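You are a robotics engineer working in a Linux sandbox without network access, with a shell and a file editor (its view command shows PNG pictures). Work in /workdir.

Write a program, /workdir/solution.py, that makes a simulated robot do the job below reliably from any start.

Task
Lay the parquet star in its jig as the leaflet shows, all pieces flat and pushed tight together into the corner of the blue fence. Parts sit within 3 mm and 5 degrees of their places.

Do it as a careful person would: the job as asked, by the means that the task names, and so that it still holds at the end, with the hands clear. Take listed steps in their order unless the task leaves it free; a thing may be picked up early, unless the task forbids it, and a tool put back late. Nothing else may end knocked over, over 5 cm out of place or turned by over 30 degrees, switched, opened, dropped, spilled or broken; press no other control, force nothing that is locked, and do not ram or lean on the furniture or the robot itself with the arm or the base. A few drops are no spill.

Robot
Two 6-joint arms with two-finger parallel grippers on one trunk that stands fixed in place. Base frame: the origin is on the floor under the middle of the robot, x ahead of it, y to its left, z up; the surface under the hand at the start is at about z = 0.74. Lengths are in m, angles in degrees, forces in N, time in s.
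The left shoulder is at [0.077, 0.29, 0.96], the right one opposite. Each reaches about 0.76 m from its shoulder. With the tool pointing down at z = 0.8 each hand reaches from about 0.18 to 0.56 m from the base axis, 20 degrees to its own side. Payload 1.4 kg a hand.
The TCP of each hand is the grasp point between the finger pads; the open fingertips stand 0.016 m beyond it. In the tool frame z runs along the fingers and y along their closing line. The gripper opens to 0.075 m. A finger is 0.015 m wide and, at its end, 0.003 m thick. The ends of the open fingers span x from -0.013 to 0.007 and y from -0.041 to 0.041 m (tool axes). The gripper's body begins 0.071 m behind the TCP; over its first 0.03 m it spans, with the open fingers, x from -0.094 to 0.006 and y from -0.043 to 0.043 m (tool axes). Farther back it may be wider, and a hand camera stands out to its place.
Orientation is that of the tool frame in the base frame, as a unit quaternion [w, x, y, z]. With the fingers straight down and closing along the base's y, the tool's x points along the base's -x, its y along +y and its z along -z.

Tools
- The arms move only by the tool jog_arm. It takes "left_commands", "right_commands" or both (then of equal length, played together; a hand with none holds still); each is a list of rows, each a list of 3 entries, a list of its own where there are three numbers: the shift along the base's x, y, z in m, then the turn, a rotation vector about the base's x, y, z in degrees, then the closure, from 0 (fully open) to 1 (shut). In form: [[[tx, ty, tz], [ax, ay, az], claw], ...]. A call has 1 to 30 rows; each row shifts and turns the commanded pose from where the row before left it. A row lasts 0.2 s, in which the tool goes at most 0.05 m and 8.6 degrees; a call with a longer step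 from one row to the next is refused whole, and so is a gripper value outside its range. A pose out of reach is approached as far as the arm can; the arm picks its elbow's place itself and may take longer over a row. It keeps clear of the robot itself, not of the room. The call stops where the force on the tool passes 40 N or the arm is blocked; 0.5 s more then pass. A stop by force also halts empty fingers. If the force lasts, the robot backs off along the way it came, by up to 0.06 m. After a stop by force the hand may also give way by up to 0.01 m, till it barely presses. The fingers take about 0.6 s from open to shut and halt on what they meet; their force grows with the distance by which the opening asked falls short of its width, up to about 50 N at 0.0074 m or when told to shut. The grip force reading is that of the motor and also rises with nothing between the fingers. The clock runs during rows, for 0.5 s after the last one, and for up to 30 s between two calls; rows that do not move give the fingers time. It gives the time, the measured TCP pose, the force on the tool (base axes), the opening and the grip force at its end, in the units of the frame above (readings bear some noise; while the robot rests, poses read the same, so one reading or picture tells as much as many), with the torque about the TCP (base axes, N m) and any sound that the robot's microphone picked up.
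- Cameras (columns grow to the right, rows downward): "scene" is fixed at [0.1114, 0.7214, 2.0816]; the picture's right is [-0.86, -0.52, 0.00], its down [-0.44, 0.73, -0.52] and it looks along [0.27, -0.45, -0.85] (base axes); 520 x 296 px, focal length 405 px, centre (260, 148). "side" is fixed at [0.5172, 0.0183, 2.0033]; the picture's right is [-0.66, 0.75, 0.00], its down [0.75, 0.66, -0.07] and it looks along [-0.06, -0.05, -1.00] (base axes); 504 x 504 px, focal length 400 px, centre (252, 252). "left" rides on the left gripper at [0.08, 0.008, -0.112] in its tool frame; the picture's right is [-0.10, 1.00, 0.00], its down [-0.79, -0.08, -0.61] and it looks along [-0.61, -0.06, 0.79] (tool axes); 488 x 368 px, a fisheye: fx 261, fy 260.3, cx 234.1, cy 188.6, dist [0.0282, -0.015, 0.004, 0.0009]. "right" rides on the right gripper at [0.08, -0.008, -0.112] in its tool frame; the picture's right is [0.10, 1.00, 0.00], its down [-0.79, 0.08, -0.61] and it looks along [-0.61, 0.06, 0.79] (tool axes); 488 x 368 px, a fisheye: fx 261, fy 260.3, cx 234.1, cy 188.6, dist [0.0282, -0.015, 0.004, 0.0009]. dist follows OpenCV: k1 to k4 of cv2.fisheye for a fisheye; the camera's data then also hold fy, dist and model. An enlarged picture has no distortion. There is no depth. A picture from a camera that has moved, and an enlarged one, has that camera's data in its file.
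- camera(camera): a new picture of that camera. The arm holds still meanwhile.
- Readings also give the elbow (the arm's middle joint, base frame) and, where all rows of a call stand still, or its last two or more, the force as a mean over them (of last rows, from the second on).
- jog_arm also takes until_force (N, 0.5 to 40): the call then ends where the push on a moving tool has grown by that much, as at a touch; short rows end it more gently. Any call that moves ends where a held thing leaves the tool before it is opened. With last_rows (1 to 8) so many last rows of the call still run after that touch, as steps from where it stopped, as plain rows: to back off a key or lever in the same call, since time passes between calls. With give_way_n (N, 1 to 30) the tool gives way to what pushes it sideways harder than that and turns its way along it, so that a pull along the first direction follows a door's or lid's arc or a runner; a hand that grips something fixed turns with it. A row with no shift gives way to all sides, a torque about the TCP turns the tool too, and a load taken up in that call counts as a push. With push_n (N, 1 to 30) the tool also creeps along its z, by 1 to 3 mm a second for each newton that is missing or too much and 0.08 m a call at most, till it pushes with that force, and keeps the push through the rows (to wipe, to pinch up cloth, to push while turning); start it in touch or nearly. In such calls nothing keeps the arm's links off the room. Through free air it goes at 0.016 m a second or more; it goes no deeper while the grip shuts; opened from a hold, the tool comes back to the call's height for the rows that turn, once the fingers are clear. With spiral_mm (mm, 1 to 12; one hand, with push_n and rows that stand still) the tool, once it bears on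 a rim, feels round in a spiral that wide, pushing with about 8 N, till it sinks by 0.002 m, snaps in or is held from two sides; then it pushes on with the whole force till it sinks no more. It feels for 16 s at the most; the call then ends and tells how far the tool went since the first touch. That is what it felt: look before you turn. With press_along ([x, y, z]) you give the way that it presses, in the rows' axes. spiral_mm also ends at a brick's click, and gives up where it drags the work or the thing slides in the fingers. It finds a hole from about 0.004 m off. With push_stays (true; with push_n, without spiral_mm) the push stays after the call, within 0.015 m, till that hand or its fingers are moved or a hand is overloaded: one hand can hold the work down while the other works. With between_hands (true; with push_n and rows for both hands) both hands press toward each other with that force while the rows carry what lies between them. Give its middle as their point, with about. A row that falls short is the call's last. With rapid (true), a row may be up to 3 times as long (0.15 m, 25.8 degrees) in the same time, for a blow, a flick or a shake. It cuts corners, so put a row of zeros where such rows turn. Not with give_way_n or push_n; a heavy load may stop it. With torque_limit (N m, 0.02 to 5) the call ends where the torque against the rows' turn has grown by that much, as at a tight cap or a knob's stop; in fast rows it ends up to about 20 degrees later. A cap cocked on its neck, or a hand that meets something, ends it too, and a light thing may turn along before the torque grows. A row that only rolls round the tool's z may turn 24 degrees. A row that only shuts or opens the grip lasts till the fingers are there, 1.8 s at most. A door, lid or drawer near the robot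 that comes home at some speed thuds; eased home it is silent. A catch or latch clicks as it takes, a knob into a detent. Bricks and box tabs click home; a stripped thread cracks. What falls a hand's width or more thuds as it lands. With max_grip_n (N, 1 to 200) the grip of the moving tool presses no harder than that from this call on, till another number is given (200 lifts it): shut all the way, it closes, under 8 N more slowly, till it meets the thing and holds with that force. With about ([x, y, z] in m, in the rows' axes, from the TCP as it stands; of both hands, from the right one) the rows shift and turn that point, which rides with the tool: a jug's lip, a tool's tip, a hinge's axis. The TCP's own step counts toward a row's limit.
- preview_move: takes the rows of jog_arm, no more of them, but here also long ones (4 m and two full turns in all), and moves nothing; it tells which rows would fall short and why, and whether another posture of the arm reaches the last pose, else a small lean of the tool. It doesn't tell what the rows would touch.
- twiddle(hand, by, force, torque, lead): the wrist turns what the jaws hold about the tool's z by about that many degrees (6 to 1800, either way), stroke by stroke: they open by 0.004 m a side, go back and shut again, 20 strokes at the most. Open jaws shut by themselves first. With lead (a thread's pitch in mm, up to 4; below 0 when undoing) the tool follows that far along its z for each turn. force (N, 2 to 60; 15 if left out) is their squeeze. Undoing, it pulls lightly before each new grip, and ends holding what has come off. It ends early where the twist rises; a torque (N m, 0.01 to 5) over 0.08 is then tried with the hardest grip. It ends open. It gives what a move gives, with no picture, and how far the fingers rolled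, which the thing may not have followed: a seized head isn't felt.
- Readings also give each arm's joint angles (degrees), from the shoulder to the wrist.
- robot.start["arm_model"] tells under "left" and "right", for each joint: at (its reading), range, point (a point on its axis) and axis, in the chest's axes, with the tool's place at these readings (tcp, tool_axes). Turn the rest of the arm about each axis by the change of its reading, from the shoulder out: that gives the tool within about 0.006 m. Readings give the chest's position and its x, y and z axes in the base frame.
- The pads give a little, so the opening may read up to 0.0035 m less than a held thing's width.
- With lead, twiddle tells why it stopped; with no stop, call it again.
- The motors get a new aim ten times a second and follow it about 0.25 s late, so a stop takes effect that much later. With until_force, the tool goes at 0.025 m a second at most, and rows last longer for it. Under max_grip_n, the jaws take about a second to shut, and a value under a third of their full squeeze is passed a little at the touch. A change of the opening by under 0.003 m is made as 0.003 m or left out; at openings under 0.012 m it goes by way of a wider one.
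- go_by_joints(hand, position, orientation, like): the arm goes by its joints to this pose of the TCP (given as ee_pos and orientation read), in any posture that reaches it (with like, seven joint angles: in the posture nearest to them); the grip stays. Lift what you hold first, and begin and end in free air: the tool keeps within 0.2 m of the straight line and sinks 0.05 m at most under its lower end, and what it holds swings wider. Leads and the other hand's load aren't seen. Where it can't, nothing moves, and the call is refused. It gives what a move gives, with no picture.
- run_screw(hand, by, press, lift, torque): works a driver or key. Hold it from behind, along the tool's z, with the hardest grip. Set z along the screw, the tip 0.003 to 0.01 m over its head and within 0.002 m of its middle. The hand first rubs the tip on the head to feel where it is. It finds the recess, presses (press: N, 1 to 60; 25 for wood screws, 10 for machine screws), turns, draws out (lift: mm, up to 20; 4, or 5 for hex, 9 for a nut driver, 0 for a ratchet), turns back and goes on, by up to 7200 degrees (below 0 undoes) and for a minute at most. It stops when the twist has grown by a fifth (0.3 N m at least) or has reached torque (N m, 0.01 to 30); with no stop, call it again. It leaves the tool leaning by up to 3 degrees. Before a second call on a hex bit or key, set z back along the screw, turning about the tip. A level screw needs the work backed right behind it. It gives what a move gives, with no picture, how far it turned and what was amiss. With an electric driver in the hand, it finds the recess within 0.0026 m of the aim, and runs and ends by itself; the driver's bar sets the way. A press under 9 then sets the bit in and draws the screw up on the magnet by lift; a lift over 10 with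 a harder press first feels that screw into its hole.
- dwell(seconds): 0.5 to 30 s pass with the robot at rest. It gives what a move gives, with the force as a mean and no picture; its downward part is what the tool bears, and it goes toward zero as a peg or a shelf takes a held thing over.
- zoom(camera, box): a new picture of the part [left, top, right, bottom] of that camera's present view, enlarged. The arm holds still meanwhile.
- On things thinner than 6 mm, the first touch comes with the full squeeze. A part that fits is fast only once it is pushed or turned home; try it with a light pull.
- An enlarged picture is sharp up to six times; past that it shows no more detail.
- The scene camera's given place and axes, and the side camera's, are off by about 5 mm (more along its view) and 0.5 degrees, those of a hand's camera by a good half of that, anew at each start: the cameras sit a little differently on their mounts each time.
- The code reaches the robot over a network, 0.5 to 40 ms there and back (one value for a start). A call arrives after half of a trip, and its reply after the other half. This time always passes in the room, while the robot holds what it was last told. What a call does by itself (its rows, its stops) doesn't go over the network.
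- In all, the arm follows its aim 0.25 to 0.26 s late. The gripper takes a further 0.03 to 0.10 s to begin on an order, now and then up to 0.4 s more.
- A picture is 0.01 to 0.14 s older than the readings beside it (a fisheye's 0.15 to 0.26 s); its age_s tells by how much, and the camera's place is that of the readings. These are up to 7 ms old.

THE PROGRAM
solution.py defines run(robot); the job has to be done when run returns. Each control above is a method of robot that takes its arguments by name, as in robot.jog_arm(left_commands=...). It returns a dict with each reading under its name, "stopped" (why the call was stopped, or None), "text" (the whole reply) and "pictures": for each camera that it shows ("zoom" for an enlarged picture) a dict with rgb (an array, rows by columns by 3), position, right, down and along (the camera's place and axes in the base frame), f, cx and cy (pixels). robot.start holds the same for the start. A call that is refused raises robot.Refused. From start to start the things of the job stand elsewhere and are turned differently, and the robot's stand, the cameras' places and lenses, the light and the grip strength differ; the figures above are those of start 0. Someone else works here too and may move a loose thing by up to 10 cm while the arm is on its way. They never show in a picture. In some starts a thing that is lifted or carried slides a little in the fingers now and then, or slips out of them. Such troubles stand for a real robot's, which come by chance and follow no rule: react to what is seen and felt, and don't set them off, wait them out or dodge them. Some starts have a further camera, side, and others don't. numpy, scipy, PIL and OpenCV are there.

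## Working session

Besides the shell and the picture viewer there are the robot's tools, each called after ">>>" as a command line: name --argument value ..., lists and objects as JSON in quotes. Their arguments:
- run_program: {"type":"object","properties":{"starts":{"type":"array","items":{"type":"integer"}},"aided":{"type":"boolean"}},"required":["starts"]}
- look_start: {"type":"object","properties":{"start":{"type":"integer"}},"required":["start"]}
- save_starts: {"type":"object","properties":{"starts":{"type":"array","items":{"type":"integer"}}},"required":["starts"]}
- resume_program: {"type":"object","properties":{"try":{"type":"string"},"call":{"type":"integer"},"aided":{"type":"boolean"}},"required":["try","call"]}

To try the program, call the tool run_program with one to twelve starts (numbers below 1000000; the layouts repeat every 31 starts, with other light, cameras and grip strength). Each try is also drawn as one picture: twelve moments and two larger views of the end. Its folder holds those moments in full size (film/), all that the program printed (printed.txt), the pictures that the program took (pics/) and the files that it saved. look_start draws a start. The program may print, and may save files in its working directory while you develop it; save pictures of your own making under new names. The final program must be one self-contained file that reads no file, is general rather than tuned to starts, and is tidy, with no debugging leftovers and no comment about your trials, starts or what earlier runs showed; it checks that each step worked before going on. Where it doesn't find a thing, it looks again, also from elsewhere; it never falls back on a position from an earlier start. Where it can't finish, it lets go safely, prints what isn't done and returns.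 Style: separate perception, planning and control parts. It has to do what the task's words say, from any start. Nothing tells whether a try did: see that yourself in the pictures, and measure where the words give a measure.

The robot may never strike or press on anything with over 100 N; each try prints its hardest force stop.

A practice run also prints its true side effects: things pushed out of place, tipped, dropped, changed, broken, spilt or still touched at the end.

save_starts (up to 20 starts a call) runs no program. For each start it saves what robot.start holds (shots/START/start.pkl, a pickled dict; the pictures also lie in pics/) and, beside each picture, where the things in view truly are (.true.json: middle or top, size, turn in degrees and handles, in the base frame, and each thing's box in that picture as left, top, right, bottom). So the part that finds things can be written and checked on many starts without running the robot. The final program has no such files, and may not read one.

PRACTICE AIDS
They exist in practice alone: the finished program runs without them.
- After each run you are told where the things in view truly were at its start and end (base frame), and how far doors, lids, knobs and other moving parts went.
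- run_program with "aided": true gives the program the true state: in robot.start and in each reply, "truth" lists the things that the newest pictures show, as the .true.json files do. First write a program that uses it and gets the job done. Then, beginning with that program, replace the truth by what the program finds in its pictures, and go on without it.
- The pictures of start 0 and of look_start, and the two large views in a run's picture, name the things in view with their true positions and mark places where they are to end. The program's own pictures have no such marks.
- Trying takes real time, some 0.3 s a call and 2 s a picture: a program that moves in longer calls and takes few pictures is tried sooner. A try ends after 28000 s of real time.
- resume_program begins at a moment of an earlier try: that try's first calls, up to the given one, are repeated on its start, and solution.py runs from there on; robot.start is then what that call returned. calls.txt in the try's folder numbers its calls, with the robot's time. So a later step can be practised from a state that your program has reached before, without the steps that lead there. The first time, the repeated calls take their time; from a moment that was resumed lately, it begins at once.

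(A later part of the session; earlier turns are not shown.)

```bash
cd /workdir; ls; ls src dev runs; wc -l src/*.py; cat src/a_geometry.py src/b_robot.py
```

```text
dev
peek.py
pics
runs
shots
solution.py
src
start0
util.py
dev:
__pycache__
kin.py
layouts.pkl
rig.py
t1.py
t10.py
t11.py
t12.py
t13.py
t14.py
t15.py
t16.py
t17.py
t18.py
t19.py
t2.py
t20.py
t21.py
t22.py
t23.py
t3.py
t4.py
t5.py
t6.py
t7.py
t8.py
t9.py
trk.py
util.py
view.py

runs:
003_start0
004_start6
005_start6
006_start6
007_start6
008_start6
009_start6
010_start0
010_start2
010_start4
010_start40
010_start5
010_start9
011_start0
012_start2
012_start4
012_start40
012_start9
013_start4
014_start3
014_start5

src:
__pycache__
a_geometry.py
b_robot.py
c_vision.py
d_world.py
  235 src/a_geometry.py
   98 src/b_robot.py
  217 src/c_vision.py
  347 src/d_world.py
  897 total
"""Lays the parquet star in its jig.

The hand cameras find the jig and the twenty pieces and calibrate the arms on the way. Each piece
is then carried to just short of its place, in the leaflet's order, and pushed home with the
fingertips. Every step is looked at afterwards and repeated if it did not work.

Parts: geometry, the robot's shape, perception, planning, control, and the job itself.
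"""
import itertools
import os
from dataclasses import dataclass

os.environ.setdefault("OPENBLAS_NUM_THREADS", "1")

import cv2
import numpy as np

cv2.setNumThreads(1)

# ======================================================================================
# Geometry: frames, polygons, the pieces and the pattern
# ======================================================================================

MM = 1e-3
DEG = np.pi / 180

TABLE = 0.74
BOARD = TABLE + 12 * MM
THICKNESS = 19 * MM
SIDE = 55 * MM
SLANT = SIDE / np.sqrt(2)
BORDER = 28 * MM
FIELD = 2 * SIDE + 2 * SLANT
PANEL = FIELD + 2 * BORDER
PLAY = 0.2 * MM
BOARD_REACH = 264 * MM
FENCE_WIDTH = 20 * MM
FENCE_HEIGHT = 10 * MM


def turn(axis, angle):
    """Rotation matrices about a coordinate axis, for one angle or an array of them."""
    angle = np.asarray(angle, float)
    i, j = (axis + 1) % 3, (axis + 2) % 3
    out = np.zeros(angle.shape + (3, 3))
    out[..., axis, axis] = 1
    out[..., i, i] = out[..., j, j] = np.cos(angle)
    out[..., j, i] = np.sin(angle)
    out[..., i, j] = -out[..., j, i]
    return out


def frame(position=(0, 0, 0), rotation=np.eye(3)):
    position, rotation = np.asarray(position, float), np.asarray(rotation, float)
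    out = np.zeros(np.broadcast_shapes(position.shape[:-1], rotation.shape[:-2]) + (4, 4))
    out[..., :3, :3], out[..., :3, 3], out[..., 3, 3] = rotation, position, 1
    return out


def inverse(frames):
    back = frames[..., :3, :3].swapaxes(-1, -2)
    return frame(-(back @ frames[..., :3, 3:])[..., 0], back)


def apply(frames, points):
    return points @ frames[..., :3, :3].swapaxes(-1, -2) + frames[..., None, :3, 3]


def nudge(twist):
    """The frames that are shifted by the first three numbers and turned a little by the others."""
    return frame(twist[..., :3], turn(0, twist[..., 3]) @ turn(1, twist[..., 4]) @ turn(2, twist[..., 5]))


def rotation_vector(rotation):
    spin = (rotation - rotation.T)[[2, 0, 1], [1, 2, 0]] / 2
    sine = np.linalg.norm(spin)
    return spin * np.arctan2(sine, (np.trace(rotation) - 1) / 2) / max(sine, 1e-12)


def lying(pose, level):
    """The frame of something that lies at pose (x, y, yaw) on a surface at this level."""
    pose = np.asarray(pose, float)
    out = frame(rotation=turn(2, pose[..., 2]))
    out[..., :2, 3], out[..., 2, 3] = pose[..., :2], level
    return out


def flat_pose(frames):
    yaw = np.arctan2(frames[..., 1, 0], frames[..., 0, 0])
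    return np.concatenate([frames[..., :2, 3], yaw[..., None]], -1)


def wrap(angle, period=2 * np.pi):
    return (angle + period / 2) % period - period / 2


def direction(angle):
    return np.stack([np.cos(angle), np.sin(angle)], -1)


def bearing(vector):
    return np.arctan2(vector[..., 1], vector[..., 0])


def length(vector):
    return np.sqrt((vector * vector).sum(-1))


def cross(a, b):
    return a[..., 0] * b[..., 1] - a[..., 1] * b[..., 0]


def rotated(points, angle):
    cos, sin = np.cos(angle), np.sin(angle)
    x, y = points[..., 0], points[..., 1]
    return np.stack([cos * x - sin * y, sin * x + cos * y], -1)


def placed(points, pose):
    """Plane points of a thing's own frame, seen from the frame in which it lies at pose."""
    pose = np.asarray(pose, float)
    return rotated(points, pose[..., None, 2]) + pose[..., None, :2]


def compose(outer, inner):
    inner = np.asarray(inner, float)
    return np.concatenate([rotated(inner[..., :2], outer[2]) + outer[:2], inner[..., 2:] + outer[2]], -1)


def relative(outer, pose):
    pose = np.asarray(pose, float)
    return np.concatenate([rotated(pose[..., :2] - outer[:2], -outer[2]), pose[..., 2:] - outer[2]], -1)


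def box(x0, x1, y0, y1):
    return np.array([(x0, y0), (x1, y0), (x1, y1), (x0, y1)], float)


def normals(polygon):
    """Outward normals of an anticlockwise polygon; side i runs from corner i to the next."""
    sides = np.roll(polygon, -1, -2) - polygon
    return sides[..., ::-1] * (1, -1) / length(sides)[..., None]


def outside(points, polygon):
    """How far points lie outside a convex polygon's farthest side line; negative inside."""
    across = normals(polygon)
    return (points @ across.T - (across * polygon).sum(1)).max(-1)


def gap(a, b):
    """The widest gap between convex polygons along one of their normals; negative on overlap."""
    def one_way(p, q):
        across = normals(p)
        return ((q @ across.swapaxes(-1, -2)).min(-2) - (across * p).sum(-1)).max(-1)
    return np.maximum(one_way(a, b), one_way(b, a))


def inset(polygon, by):
    after = normals(polygon)
    before = np.roll(after, 1, 0)
    return polygon - by * (after + before) / (1 + (after * before).sum(1))[:, None]


def along(path, step):
    """Evenly spread points on a polyline, with their tangents and the lengths of their legs."""
    points, tangents, legs = [], [], []
    for start, end in zip(path, path[1:]):
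        leg = length(end - start)
        count = max(1, round(leg / step))
        points += list(start + np.outer((np.arange(count) + 0.5) / count, end - start))
        tangents += [(end - start) / leg] * count
        legs += [leg] * count
    return np.array(points), np.array(tangents), np.array(legs)


def closed(polygon):
    return np.vstack([polygon, polygon[:1]])


def raised(points, z):
    return np.concatenate([points, np.broadcast_to(z, points.shape[:-1])[..., None]], -1)


def prism_planes(polygon, low, high):
    """Six planes (normal, -offset) that bound a prism over three or four corners."""
    across = normals(polygon)
    walls = np.c_[across, np.zeros(len(polygon)), -(across * polygon).sum(1)]
    return np.vstack([walls, walls[:4 - len(polygon)], (0, 0, 1, -high), (0, 0, -1, low)])


class Shape:
    """A rigid thing made of prisms. The last ones, all equally high, show its colour on top.

    A colour is (brightness, red against green, yellow against blue) in logarithms, with the
    table as zero.
    """

    def __init__(self, name, prisms, colour, period, step=4 * MM):
        self.name, self.colour, self.period = name, np.array(colour, np.float32), period
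        self.outline, _, self.height = prisms[-1]
        self.planes = np.array([prism_planes(*prism) for prism in prisms])
        self.radius = max(length(polygon).max() for polygon, _, _ in prisms)
        edges = [along(raised(closed(polygon), z), step) for polygon, *heights in prisms for z in heights]
        self.edge_points, self.edge_tangents, legs = map(np.concatenate, zip(*edges))
        self.edge_weights = (2 + legs / (60 * MM)) * step / legs
        tops = [polygon for polygon, _, high in prisms if high == self.height]
        rims = [along(closed(polygon), 2 * step) for polygon in tops]
        self.rim, tangents, _ = map(np.concatenate, zip(*rims))
        self.rim_bearings = bearing(tangents) + np.pi / 2
        self.core = np.vstack([along(closed(inset(polygon, 4 * MM)), 3 * step)[0] for polygon in tops])


def piece_shape(name, corners, colour, period, step=4 * MM):
    return Shape(name, [(inset(np.array(corners), PLAY), 0, THICKNESS)], colour, period, step)


LONG, SHORT = SIDE * direction(np.pi / 8)
RHOMB = [(LONG, 0), (0, SHORT), (-LONG, 0), (0, -SHORT)]
MAPLE = piece_shape("maple diamond", RHOMB, (0.03, 0.24, 0.52), np.pi)
WALNUT = piece_shape("walnut diamond", RHOMB, (-1.0, 0.58, 0.54), np.pi)
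SQUARE = piece_shape("oak square", box(-SIDE / 2, SIDE / 2, -SIDE / 2, SIDE / 2), (-0.34, 0.6, 1.13), np.pi / 2)
TRIANGLE = piece_shape("cherry triangle", [(-SLANT, -SLANT / 3), (SLANT, -SLANT / 3), (0, 2 * SLANT / 3)],
                       (-0.65, 1.43, 1.07), 2 * np.pi)
STRIP = piece_shape("ash strip", [(-PANEL / 2, -BORDER / 2), (PANEL / 2, -BORDER / 2), (FIELD / 2, BORDER / 2),
                                  (-FIELD / 2, BORDER / 2)], (-0.5, 0.14, 0.15), 2 * np.pi, 6 * MM)
PIECE_SHAPES = (MAPLE, WALNUT, SQUARE, TRIANGLE, STRIP)
PIECES_PER_SHAPE = 4

# The jig's frame has its origin in the fence's inner corner; the board lies toward -x and -y.
BOARD_OUTLINE = box(-BOARD_REACH, FENCE_WIDTH, -BOARD_REACH, FENCE_WIDTH)
FENCES = (box(0, FENCE_WIDTH, -BOARD_REACH, FENCE_WIDTH), box(-BOARD_REACH, 0, 0, FENCE_WIDTH))
JIG = Shape("jig", [(BOARD_OUTLINE, 0, BOARD - TABLE)]
            + [(fence, BOARD - TABLE, BOARD - TABLE + FENCE_HEIGHT) for fence in FENCES],
            (-0.8, -0.85, -1.0), 2 * np.pi, 8 * MM)
from a_geometry import *

# ======================================================================================
# The robot's shape: arm kinematics and the gripper
# ======================================================================================

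HANDS = {"left": 1, "right": -1}
SHOULDER_OFFSET, UPPER_ARM, FOREARM, WRIST = 0.02, 0.264, 0.2523, 0.0739
ELBOW_STRAIGHT = 13.76 * DEG
WRIST_TO_TCP = np.array([0.044, 0, 0.1663])
JOINT_LOW = np.array([-120, -80, 27, -83, 8, -112]) * DEG
JOINT_HIGH = np.array([120, 110, 168, 83, 172, 112]) * DEG

MAX_OPENING = 75 * MM
TIP = 16 * MM
# A finger's sections from the tip back: z, x of its back, x of its camera side, thickness.
FINGER = np.array([(16, -6.5, 6, 2.3), (-11, -27, 6, 7.1), (-50, -58, 6, 24), (-70, -94, 6, 28)]) * MM
# The lines (x, y beyond the pad, z) along which the hand's camera sees a finger's outline.
FINGER_OUTLINE = [np.array(line) * MM for line in ([(5.5, 2.5, 14), (5.5, 7.1, -11), (5.5, 16, -32)],
                                                   [(-7.2, 0, 14), (-19.9, 0, -1), (-42.4, 0, -36)],
                                                   [(5.6, 0, 15), (5.6, 2, 15)])]
# Boxes (x0, x1, y0, y1, z0, z1) round the finger rail, the motor and the camera.
GRIPPER_BOXES = np.array([(-94, 8, -52, 52, -88, -53), (-76, -12, -32, 32, -170, -88),
                          (74, 102, -22, 22, -136, -108)]) * MM


def shoulder(hand):
    return np.array([0.06, 0.3 * HANDS[hand], 0.96])


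def forward(hand, joints):
    """The tool frames for these joint angles."""
    side = HANDS[hand]
    swing, lift, elbow, bend, sway, roll = np.moveaxis(joints, -1, 0)
    forearm, pitch = lift + elbow - ELBOW_STRAIGHT, lift + elbow + bend
    out = SHOULDER_OFFSET + UPPER_ARM * np.sin(lift) + FOREARM * np.sin(forearm) + WRIST * np.sin(pitch)
    up = UPPER_ARM * np.cos(lift) + FOREARM * np.cos(forearm) + WRIST * np.cos(pitch)
    wrist = shoulder(hand) + np.stack([out * np.cos(swing), -side * out * np.sin(swing), up], -1)
    rotation = turn(2, -side * swing) @ turn(1, pitch) @ turn(0, side * (np.pi / 2 - sway)) @ turn(2, -side * roll)
    return frame(wrist + rotation @ WRIST_TO_TCP, rotation)


def backward(hand, tools):
    """The joint angles for these tool frames, elbow up. Out of reach, the elbow is straight."""
    side = HANDS[hand]
    wrist = tools[..., :3, 3] - tools[..., :3, :3] @ WRIST_TO_TCP - shoulder(hand)
    azimuth = bearing(wrist)
    local = turn(2, -azimuth) @ tools[..., :3, :3]
    pitch = np.arctan2(local[..., 0, 2], local[..., 2, 2]) % (2 * np.pi)
    local = turn(1, -pitch) @ local
    sway = np.arctan2(-local[..., 1, 2], local[..., 2, 2])
    roll = np.arctan2(-local[..., 0, 1], local[..., 0, 0])
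    out = length(wrist[..., :2]) - SHOULDER_OFFSET - WRIST * np.sin(pitch)
    up = wrist[..., 2] - WRIST * np.cos(pitch)
    fold = np.arccos(np.clip((out**2 + up**2 - UPPER_ARM**2 - FOREARM**2) / (2 * UPPER_ARM * FOREARM), -1, 1))
    lift = np.arctan2(out, up) - np.arctan2(FOREARM * np.sin(fold), UPPER_ARM + FOREARM * np.cos(fold))
    elbow = fold + ELBOW_STRAIGHT
    return np.stack([-side * azimuth, lift, elbow, pitch - lift - elbow, np.pi / 2 - side * sway, -side * roll], -1)


def joint_room(hand, tools):
    """The angle left to the nearest joint limit at these tool frames; negative if out of reach."""
    joints = backward(hand, tools)
    return np.minimum(joints - JOINT_LOW, JOINT_HIGH - joints).min(-1)


def tool_frame(tip, heading, tilt=0.0, roll=0.0):
    """The tool with its fingertips at tip, pointing down but for a tilt toward heading."""
    rotation = turn(2, heading) @ turn(1, np.pi - np.asarray(tilt)) @ turn(2, roll)
    return frame(tip - TIP * rotation[..., 2], rotation)


def fingertips(tools):
    return tools[..., :3, 3] + TIP * tools[..., :3, 2]


def read_tool(reading, hand):
    w, *axis = reading[hand + "_orientation"]
    size = max(np.linalg.norm(axis), 1e-12)
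    return frame(reading[hand + "_ee_pos"], cv2.Rodrigues(np.array(axis) / size * 2 * np.arctan2(size, w))[0])


def finger_corners(opening, side):
    """The corners of one finger's sections, as (section, corner, xyz) in the tool frame."""
    return np.array([[(x, side * (opening / 2 + y), z) for x, y in
                      ((back, 0), (front, 0), (front, thick), (back, FINGER[0, 3]))]
                     for z, back, front, thick in FINGER])


def gripper_planes(opening, margin=2 * MM):
    """Six planes round each part of the gripper that hides things from its camera."""
    parts = [prism_planes(box(-0.1, 0.012, -0.075, 0.075), -0.2, -0.062)]
    for side, (near, far) in itertools.product((1, -1), zip(FINGER[:2], FINGER[[1, 3]])):
        slope = (far - near) / (far[0] - near[0])
        back, outer = near[1] - slope[1] * near[0], near[3] - slope[3] * near[0]
        parts.append([(0, 0, 1, -near[0]), (0, 0, -1, far[0]), (1, 0, 0, -near[2]), (0, -side, 0, opening / 2),
                      (-1, 0, slope[1], back), (0, side, -slope[3], -outer - opening / 2)])
    return np.array(parts, float) - (0, 0, 0, margin)
```

```bash
cd /workdir; cat src/c_vision.py
```

```text
from b_robot import *

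# ======================================================================================
# Perception: pictures, finding shapes in them, fitting their edges
# ======================================================================================

FAINT_EDGE = 0.08
COLOUR_SPREAD = np.array([0.5, 0.2, 0.24], np.float32)
PLAN_PIXEL = 2 * MM


def hidden(points, eye, planes):
    """Which points lie behind one of the convex solids given by planes (solid, plane, 4)."""
    if not len(planes):
        return np.zeros(len(points), bool)
    at_point = planes[..., :3] @ points.T + planes[..., 3:] + 0.3 * MM
    change = (planes[..., :3] @ eye + planes[..., 3] + 0.3 * MM)[..., None] - at_point
    crossing = -at_point / np.where(change == 0, 1e-12, change)
    enters = np.where(change < 0, crossing, 0).max(1)
    leaves = np.where(change < 0, 1, crossing).min(1)
    return (np.maximum(enters, 0) < np.minimum(leaves, 1)).any(0)


def likeness(colours, shape):
    """How much colours look like a shape's wood or paint, from 0 to 1."""
    return 1 / (1 + (((colours - shape.colour) / COLOUR_SPREAD) ** 2).sum(-1) ** 2 / 4)


class View:
    """A picture with its lens. `camera` is where it was taken from, as far as that is known."""

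    def __init__(self, picture):
        left, _, right = np.linalg.svd(np.stack([picture["right"], picture["down"], picture["along"]], 1))
        self.reported = self.camera = frame(picture["position"], left @ right)
        self.focal = np.array([picture["f"], picture.get("fy", picture["f"])])
        self.centre = np.array([picture["cx"], picture["cy"]]) - 0.5
        self.fisheye = picture["dist"] if picture.get("model") == "fisheye" else None
        self.size = np.array(picture["rgb"].shape[1::-1])
        red, green, blue = cv2.split(np.log(picture["rgb"].astype(np.float32) + 12))
        colours = np.dstack([(red + green + blue) / 3, 2.5 * (red - green), red + green - 2 * blue])
        self.colours = cv2.GaussianBlur(colours, (0, 0), 0.7)
        self.blockers = np.zeros((0, 6, 4))

    def pixels(self, local):
        """Pixel positions of points given in the camera's frame."""
        if self.fisheye is None:
            return local[..., :2] / np.maximum(local[..., 2:], 1e-4) * self.focal + self.centre
        off_axis = length(local[..., :2]) + 1e-12
        angle = np.arctan2(off_axis, local[..., 2])
        radius = angle * np.polyval([*self.fisheye[::-1], 1], np.minimum(angle, 1.5) ** 2)
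        return local[..., :2] * (radius / off_axis)[..., None] * self.focal + self.centre

    def local(self, points):
        return apply(inverse(self.camera), points)

    def sample(self, pixels):
        grid = pixels.astype(np.float32).reshape(len(pixels), -1, 2)
        values = cv2.remap(self.colours, grid, None, cv2.INTER_LINEAR, borderMode=cv2.BORDER_REPLICATE)
        return values.reshape(pixels.shape[:-1] + (3,))

    def shows(self, local, solids=()):
        """Which points of the camera's frame are in the picture and not behind a solid."""
        pixels = self.pixels(local)
        seen = ((pixels > 4) & (pixels < self.size - 5)).all(-1) & (local[:, 2] > 0.45 * length(local))
        seen[seen] = ~hidden(local[seen], np.zeros(3), np.concatenate([self.blockers, *solids]))
        return seen

    def nearest_edges(self, pixels, across, reach):
        """For each pixel the offset of the likeliest edge along `across`, and that edge's strength."""
        offsets = np.arange(-reach - 1.5, reach + 1.6, 0.5)
        sideways = across[:, None, None, ::-1] * (1, -1) * np.array([-1.5, 0, 1.5])[:, None]
        profile = self.sample(pixels[:, None, None] + offsets[:, None, None] * across[:, None, None] + sideways).mean(2)
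        step, offsets = length(profile[:, 4:] - profile[:, :-4]), offsets[3:-3]
        before, here, after = step[:, :-2], step[:, 1:-1], step[:, 2:]
        merit = ((here >= before) & (here > after)) * np.sqrt(here) * np.exp(-(offsets / reach) ** 2)
        best = np.arange(len(step)), merit.argmax(1)
        shift = (before - after)[best] / np.minimum((before - 2 * here + after)[best], -1e-6) / 4
        return offsets[best[1]] + np.clip(shift, -0.5, 0.5), here[best] * (merit[best] > 0)


class PlanView:
    """A rectangle of a view as seen from above at one height, in which flat tops are searched."""

    def __init__(self, view, low, high, height):
        self.origin = np.asarray(low, float)
        axes = [np.arange(a, b, PLAN_PIXEL) for a, b in zip(low, high)]
        self.grid = np.stack(np.meshgrid(*axes, indexing="ij"), -1)
        local = view.local(raised(self.grid, height))
        coarse = local[1::3, 1::3]
        seen = view.shows(coarse.reshape(-1, 3)).reshape(coarse.shape[:2])
        self.seen = cv2.resize(seen.astype(np.float32), local.shape[1::-1]) > 0.8
        self.colours = cv2.GaussianBlur(view.sample(view.pixels(local)), (0, 0), 0.6)
        down, right = np.gradient(self.colours, axis=(0, 1))
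        xx, xy, yy = (down * down).sum(2), (down * right).sum(2), (right * right).sum(2)
        grain = np.dstack([xx - yy, 2 * xy]) * (self.seen / (xx + yy + FAINT_EDGE**2))[..., None]
        self.grain = cv2.GaussianBlur(grain, (0, 0), 0.8).reshape(-1, 2)

    def best_poses(self, shape, allowed, yaws, count=1):
        """The poses, with the origin on an allowed pixel, at which a shape's top fits best."""
        width = self.seen.shape[1]
        colour = np.where(self.seen, likeness(self.colours, shape), 0.45).ravel()
        places = np.flatnonzero(allowed)[:, None]
        scores = []
        for yaw in yaws:
            rim, core = (np.rint(rotated(points, yaw) / PLAN_PIXEL).astype(int) @ (width, 1)
                         for points in (shape.rim, shape.core))
            wanted = direction(2 * (shape.rim_bearings + yaw)).astype(np.float32).ravel() / len(rim)
            edges = self.grain.take(places + rim, 0, mode="clip").reshape(len(places), -1) @ wanted
            scores.append(edges + 0.6 * colour.take(places + core, mode="clip").mean(1))
        scores = np.array(scores)
        poses = np.c_[self.grid.reshape(-1, 2)[places[:, 0]], np.asarray(yaws)[scores.argmax(0)]]
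        scores, found = scores.max(0), []
        while len(found) < count and scores.max() > 0.55:
            found.append(poses[scores.argmax()])
            scores[length(poses[:, :2] - found[-1][:2]) < 12 * MM] = 0
        return found

    def likely_places(self, shape, free, most=1500):
        """The free pixels whose surroundings look most like the middle of such a piece."""
        colour = likeness(self.colours, shape) * (self.seen & free)
        inner = cv2.GaussianBlur(colour, (0, 0), 3)
        merit = (inner > 0.55) * (inner - 0.6 * cv2.blur(colour, (27, 27)))
        return merit > max(0.1, np.partition(merit.ravel(), -most)[-most])


@dataclass
class Edges:
    """Points on the edges of several bodies, each in the frame of the body that owns it."""
    points: np.ndarray
    tangents: np.ndarray
    weights: np.ndarray
    owners: np.ndarray

    @classmethod
    def visible(cls, view, shapes, frames, solids=()):
        """The edges that a view shows of shapes at these frames of the camera."""
        solids = [*solids, *(shape.planes @ inverse(at) for shape, at in zip(shapes, frames))]
        parts = [(s.edge_points, s.edge_tangents, s.edge_weights, np.full(len(s.edge_points), i))
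                 for i, s in enumerate(shapes)]
        edges = cls(*map(np.concatenate, zip(*parts)))
        return edges.select(view.shows(edges.moved(frames)[0], solids))

    def select(self, which):
        return Edges(self.points[which], self.tangents[which], self.weights[which], self.owners[which])

    def moved(self, frames):
        frames = np.asarray(frames)[self.owners]
        rotation = frames[:, :3, :3]
        return (np.einsum("nij,nj->ni", rotation, self.points) + frames[:, :3, 3],
                np.einsum("nij,nj->ni", rotation, self.tangents))

    def drawn(self, view, frames):
        """The points in the camera's frame, their pixels, and the edges' normals in the picture."""
        local, tangents = self.moved(frames)
        pixels = view.pixels(local)
        run = view.pixels(local + 1e-4 * tangents) - pixels
        return local, pixels, run[:, ::-1] * (1, -1) / (length(run)[:, None] + 1e-12)

    def support(self, view, frames):
        """For each point, how clearly the picture has an edge right there, from 0 to 1."""
        local, pixels, across = self.drawn(view, frames)
        offset, strength = view.nearest_edges(pixels, across, 2)
        slack = 0.9 + 0.4 * MM * view.focal[0] / length(local)
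        return strength**2 / (strength**2 + FAINT_EDGE**2) / (1 + (offset / slack) ** 4)


def fit_edges(view, edges, model, mean, covariance, reaches, start=None, guide=None):
    """Updates a Gaussian estimate of parameters so that modelled edges meet those of the picture.

    model(parameters) gives the bodies' frames in the camera's frame, also for a stack of
    parameter vectors. Each round looks for edges within its reach in pixels. With `guide`, the edges are drawn to these frames instead.
    """
    state = (mean if start is None else start).copy()
    prior = np.linalg.inv(covariance)
    for reach in reaches:
        frames = model(state)
        local, pixels, across = edges.drawn(view, frames)
        if guide is None:
            offset, strength = view.nearest_edges(pixels, across, reach)
        else:
            offset, strength = ((edges.drawn(view, guide)[1] - pixels) * across).sum(1), 1.0
        slope = np.stack([((view.pixels(local + 1e-6 * e) - pixels) * across).sum(1) for e in np.eye(3)], 1) / 1e-6
        moves = (model(state + 1e-6 * np.eye(len(state))) - frames) @ inverse(frames) / 1e-6
        twists = moves[:, :, [0, 1, 2, 2, 0, 1], [3, 3, 3, 1, 2, 0]].transpose(1, 2, 0)
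        jacobian = np.einsum("ni,nik->nk", np.c_[slope, np.cross(local, slope)], twists[edges.owners])
        noise = np.hypot(0.4, 0.2 * MM * view.focal[0] / length(local)) * max(1, reach / 4)
        trust = edges.weights * strength**2 / (strength**2 + FAINT_EDGE**2) / noise**2
        step = np.zeros(len(state))
        for width in (6, 3, 2, 1.5, 1.5):
            weights = trust / (1 + ((offset - jacobian @ step) / (width * noise)) ** 2) ** 2
            information = prior + jacobian.T @ (jacobian * weights[:, None])
            step = np.linalg.solve(information, jacobian.T @ (weights * offset) + prior @ (mean - state))
        state += step
    return state, np.linalg.inv(information)


def refine_pose(view, shape, pose, level, solids):
    """Fits a lying shape to the picture's edges near pose."""
    def model(state):
        return (inverse(view.camera) @ lying(state, level))[..., None, :, :]

    edges = Edges.visible(view, [shape], model(pose), solids)
    if len(edges.points) < 12:
        return pose
    return fit_edges(view, edges, model, pose, np.diag([5 * MM, 5 * MM, 6 * DEG]) ** 2, (4, 3))[0]


def appraise(view, shape, local, solids):
    """The share of a shape's top that is in view, and how well the picture bears it out there."""
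    core = apply(local, raised(shape.core, shape.height))
    seen = view.shows(core, solids)
    edges = Edges.visible(view, [shape], [local], solids)
    if seen.sum() < 3 or len(edges.points) < 10:
        return 0.0, 0.0
    support = edges.support(view, [local])
    outline = np.average(support, weights=edges.weights)
    return seen.mean(), outline * np.sqrt(likeness(view.sample(view.pixels(core[seen])), shape).mean())
```

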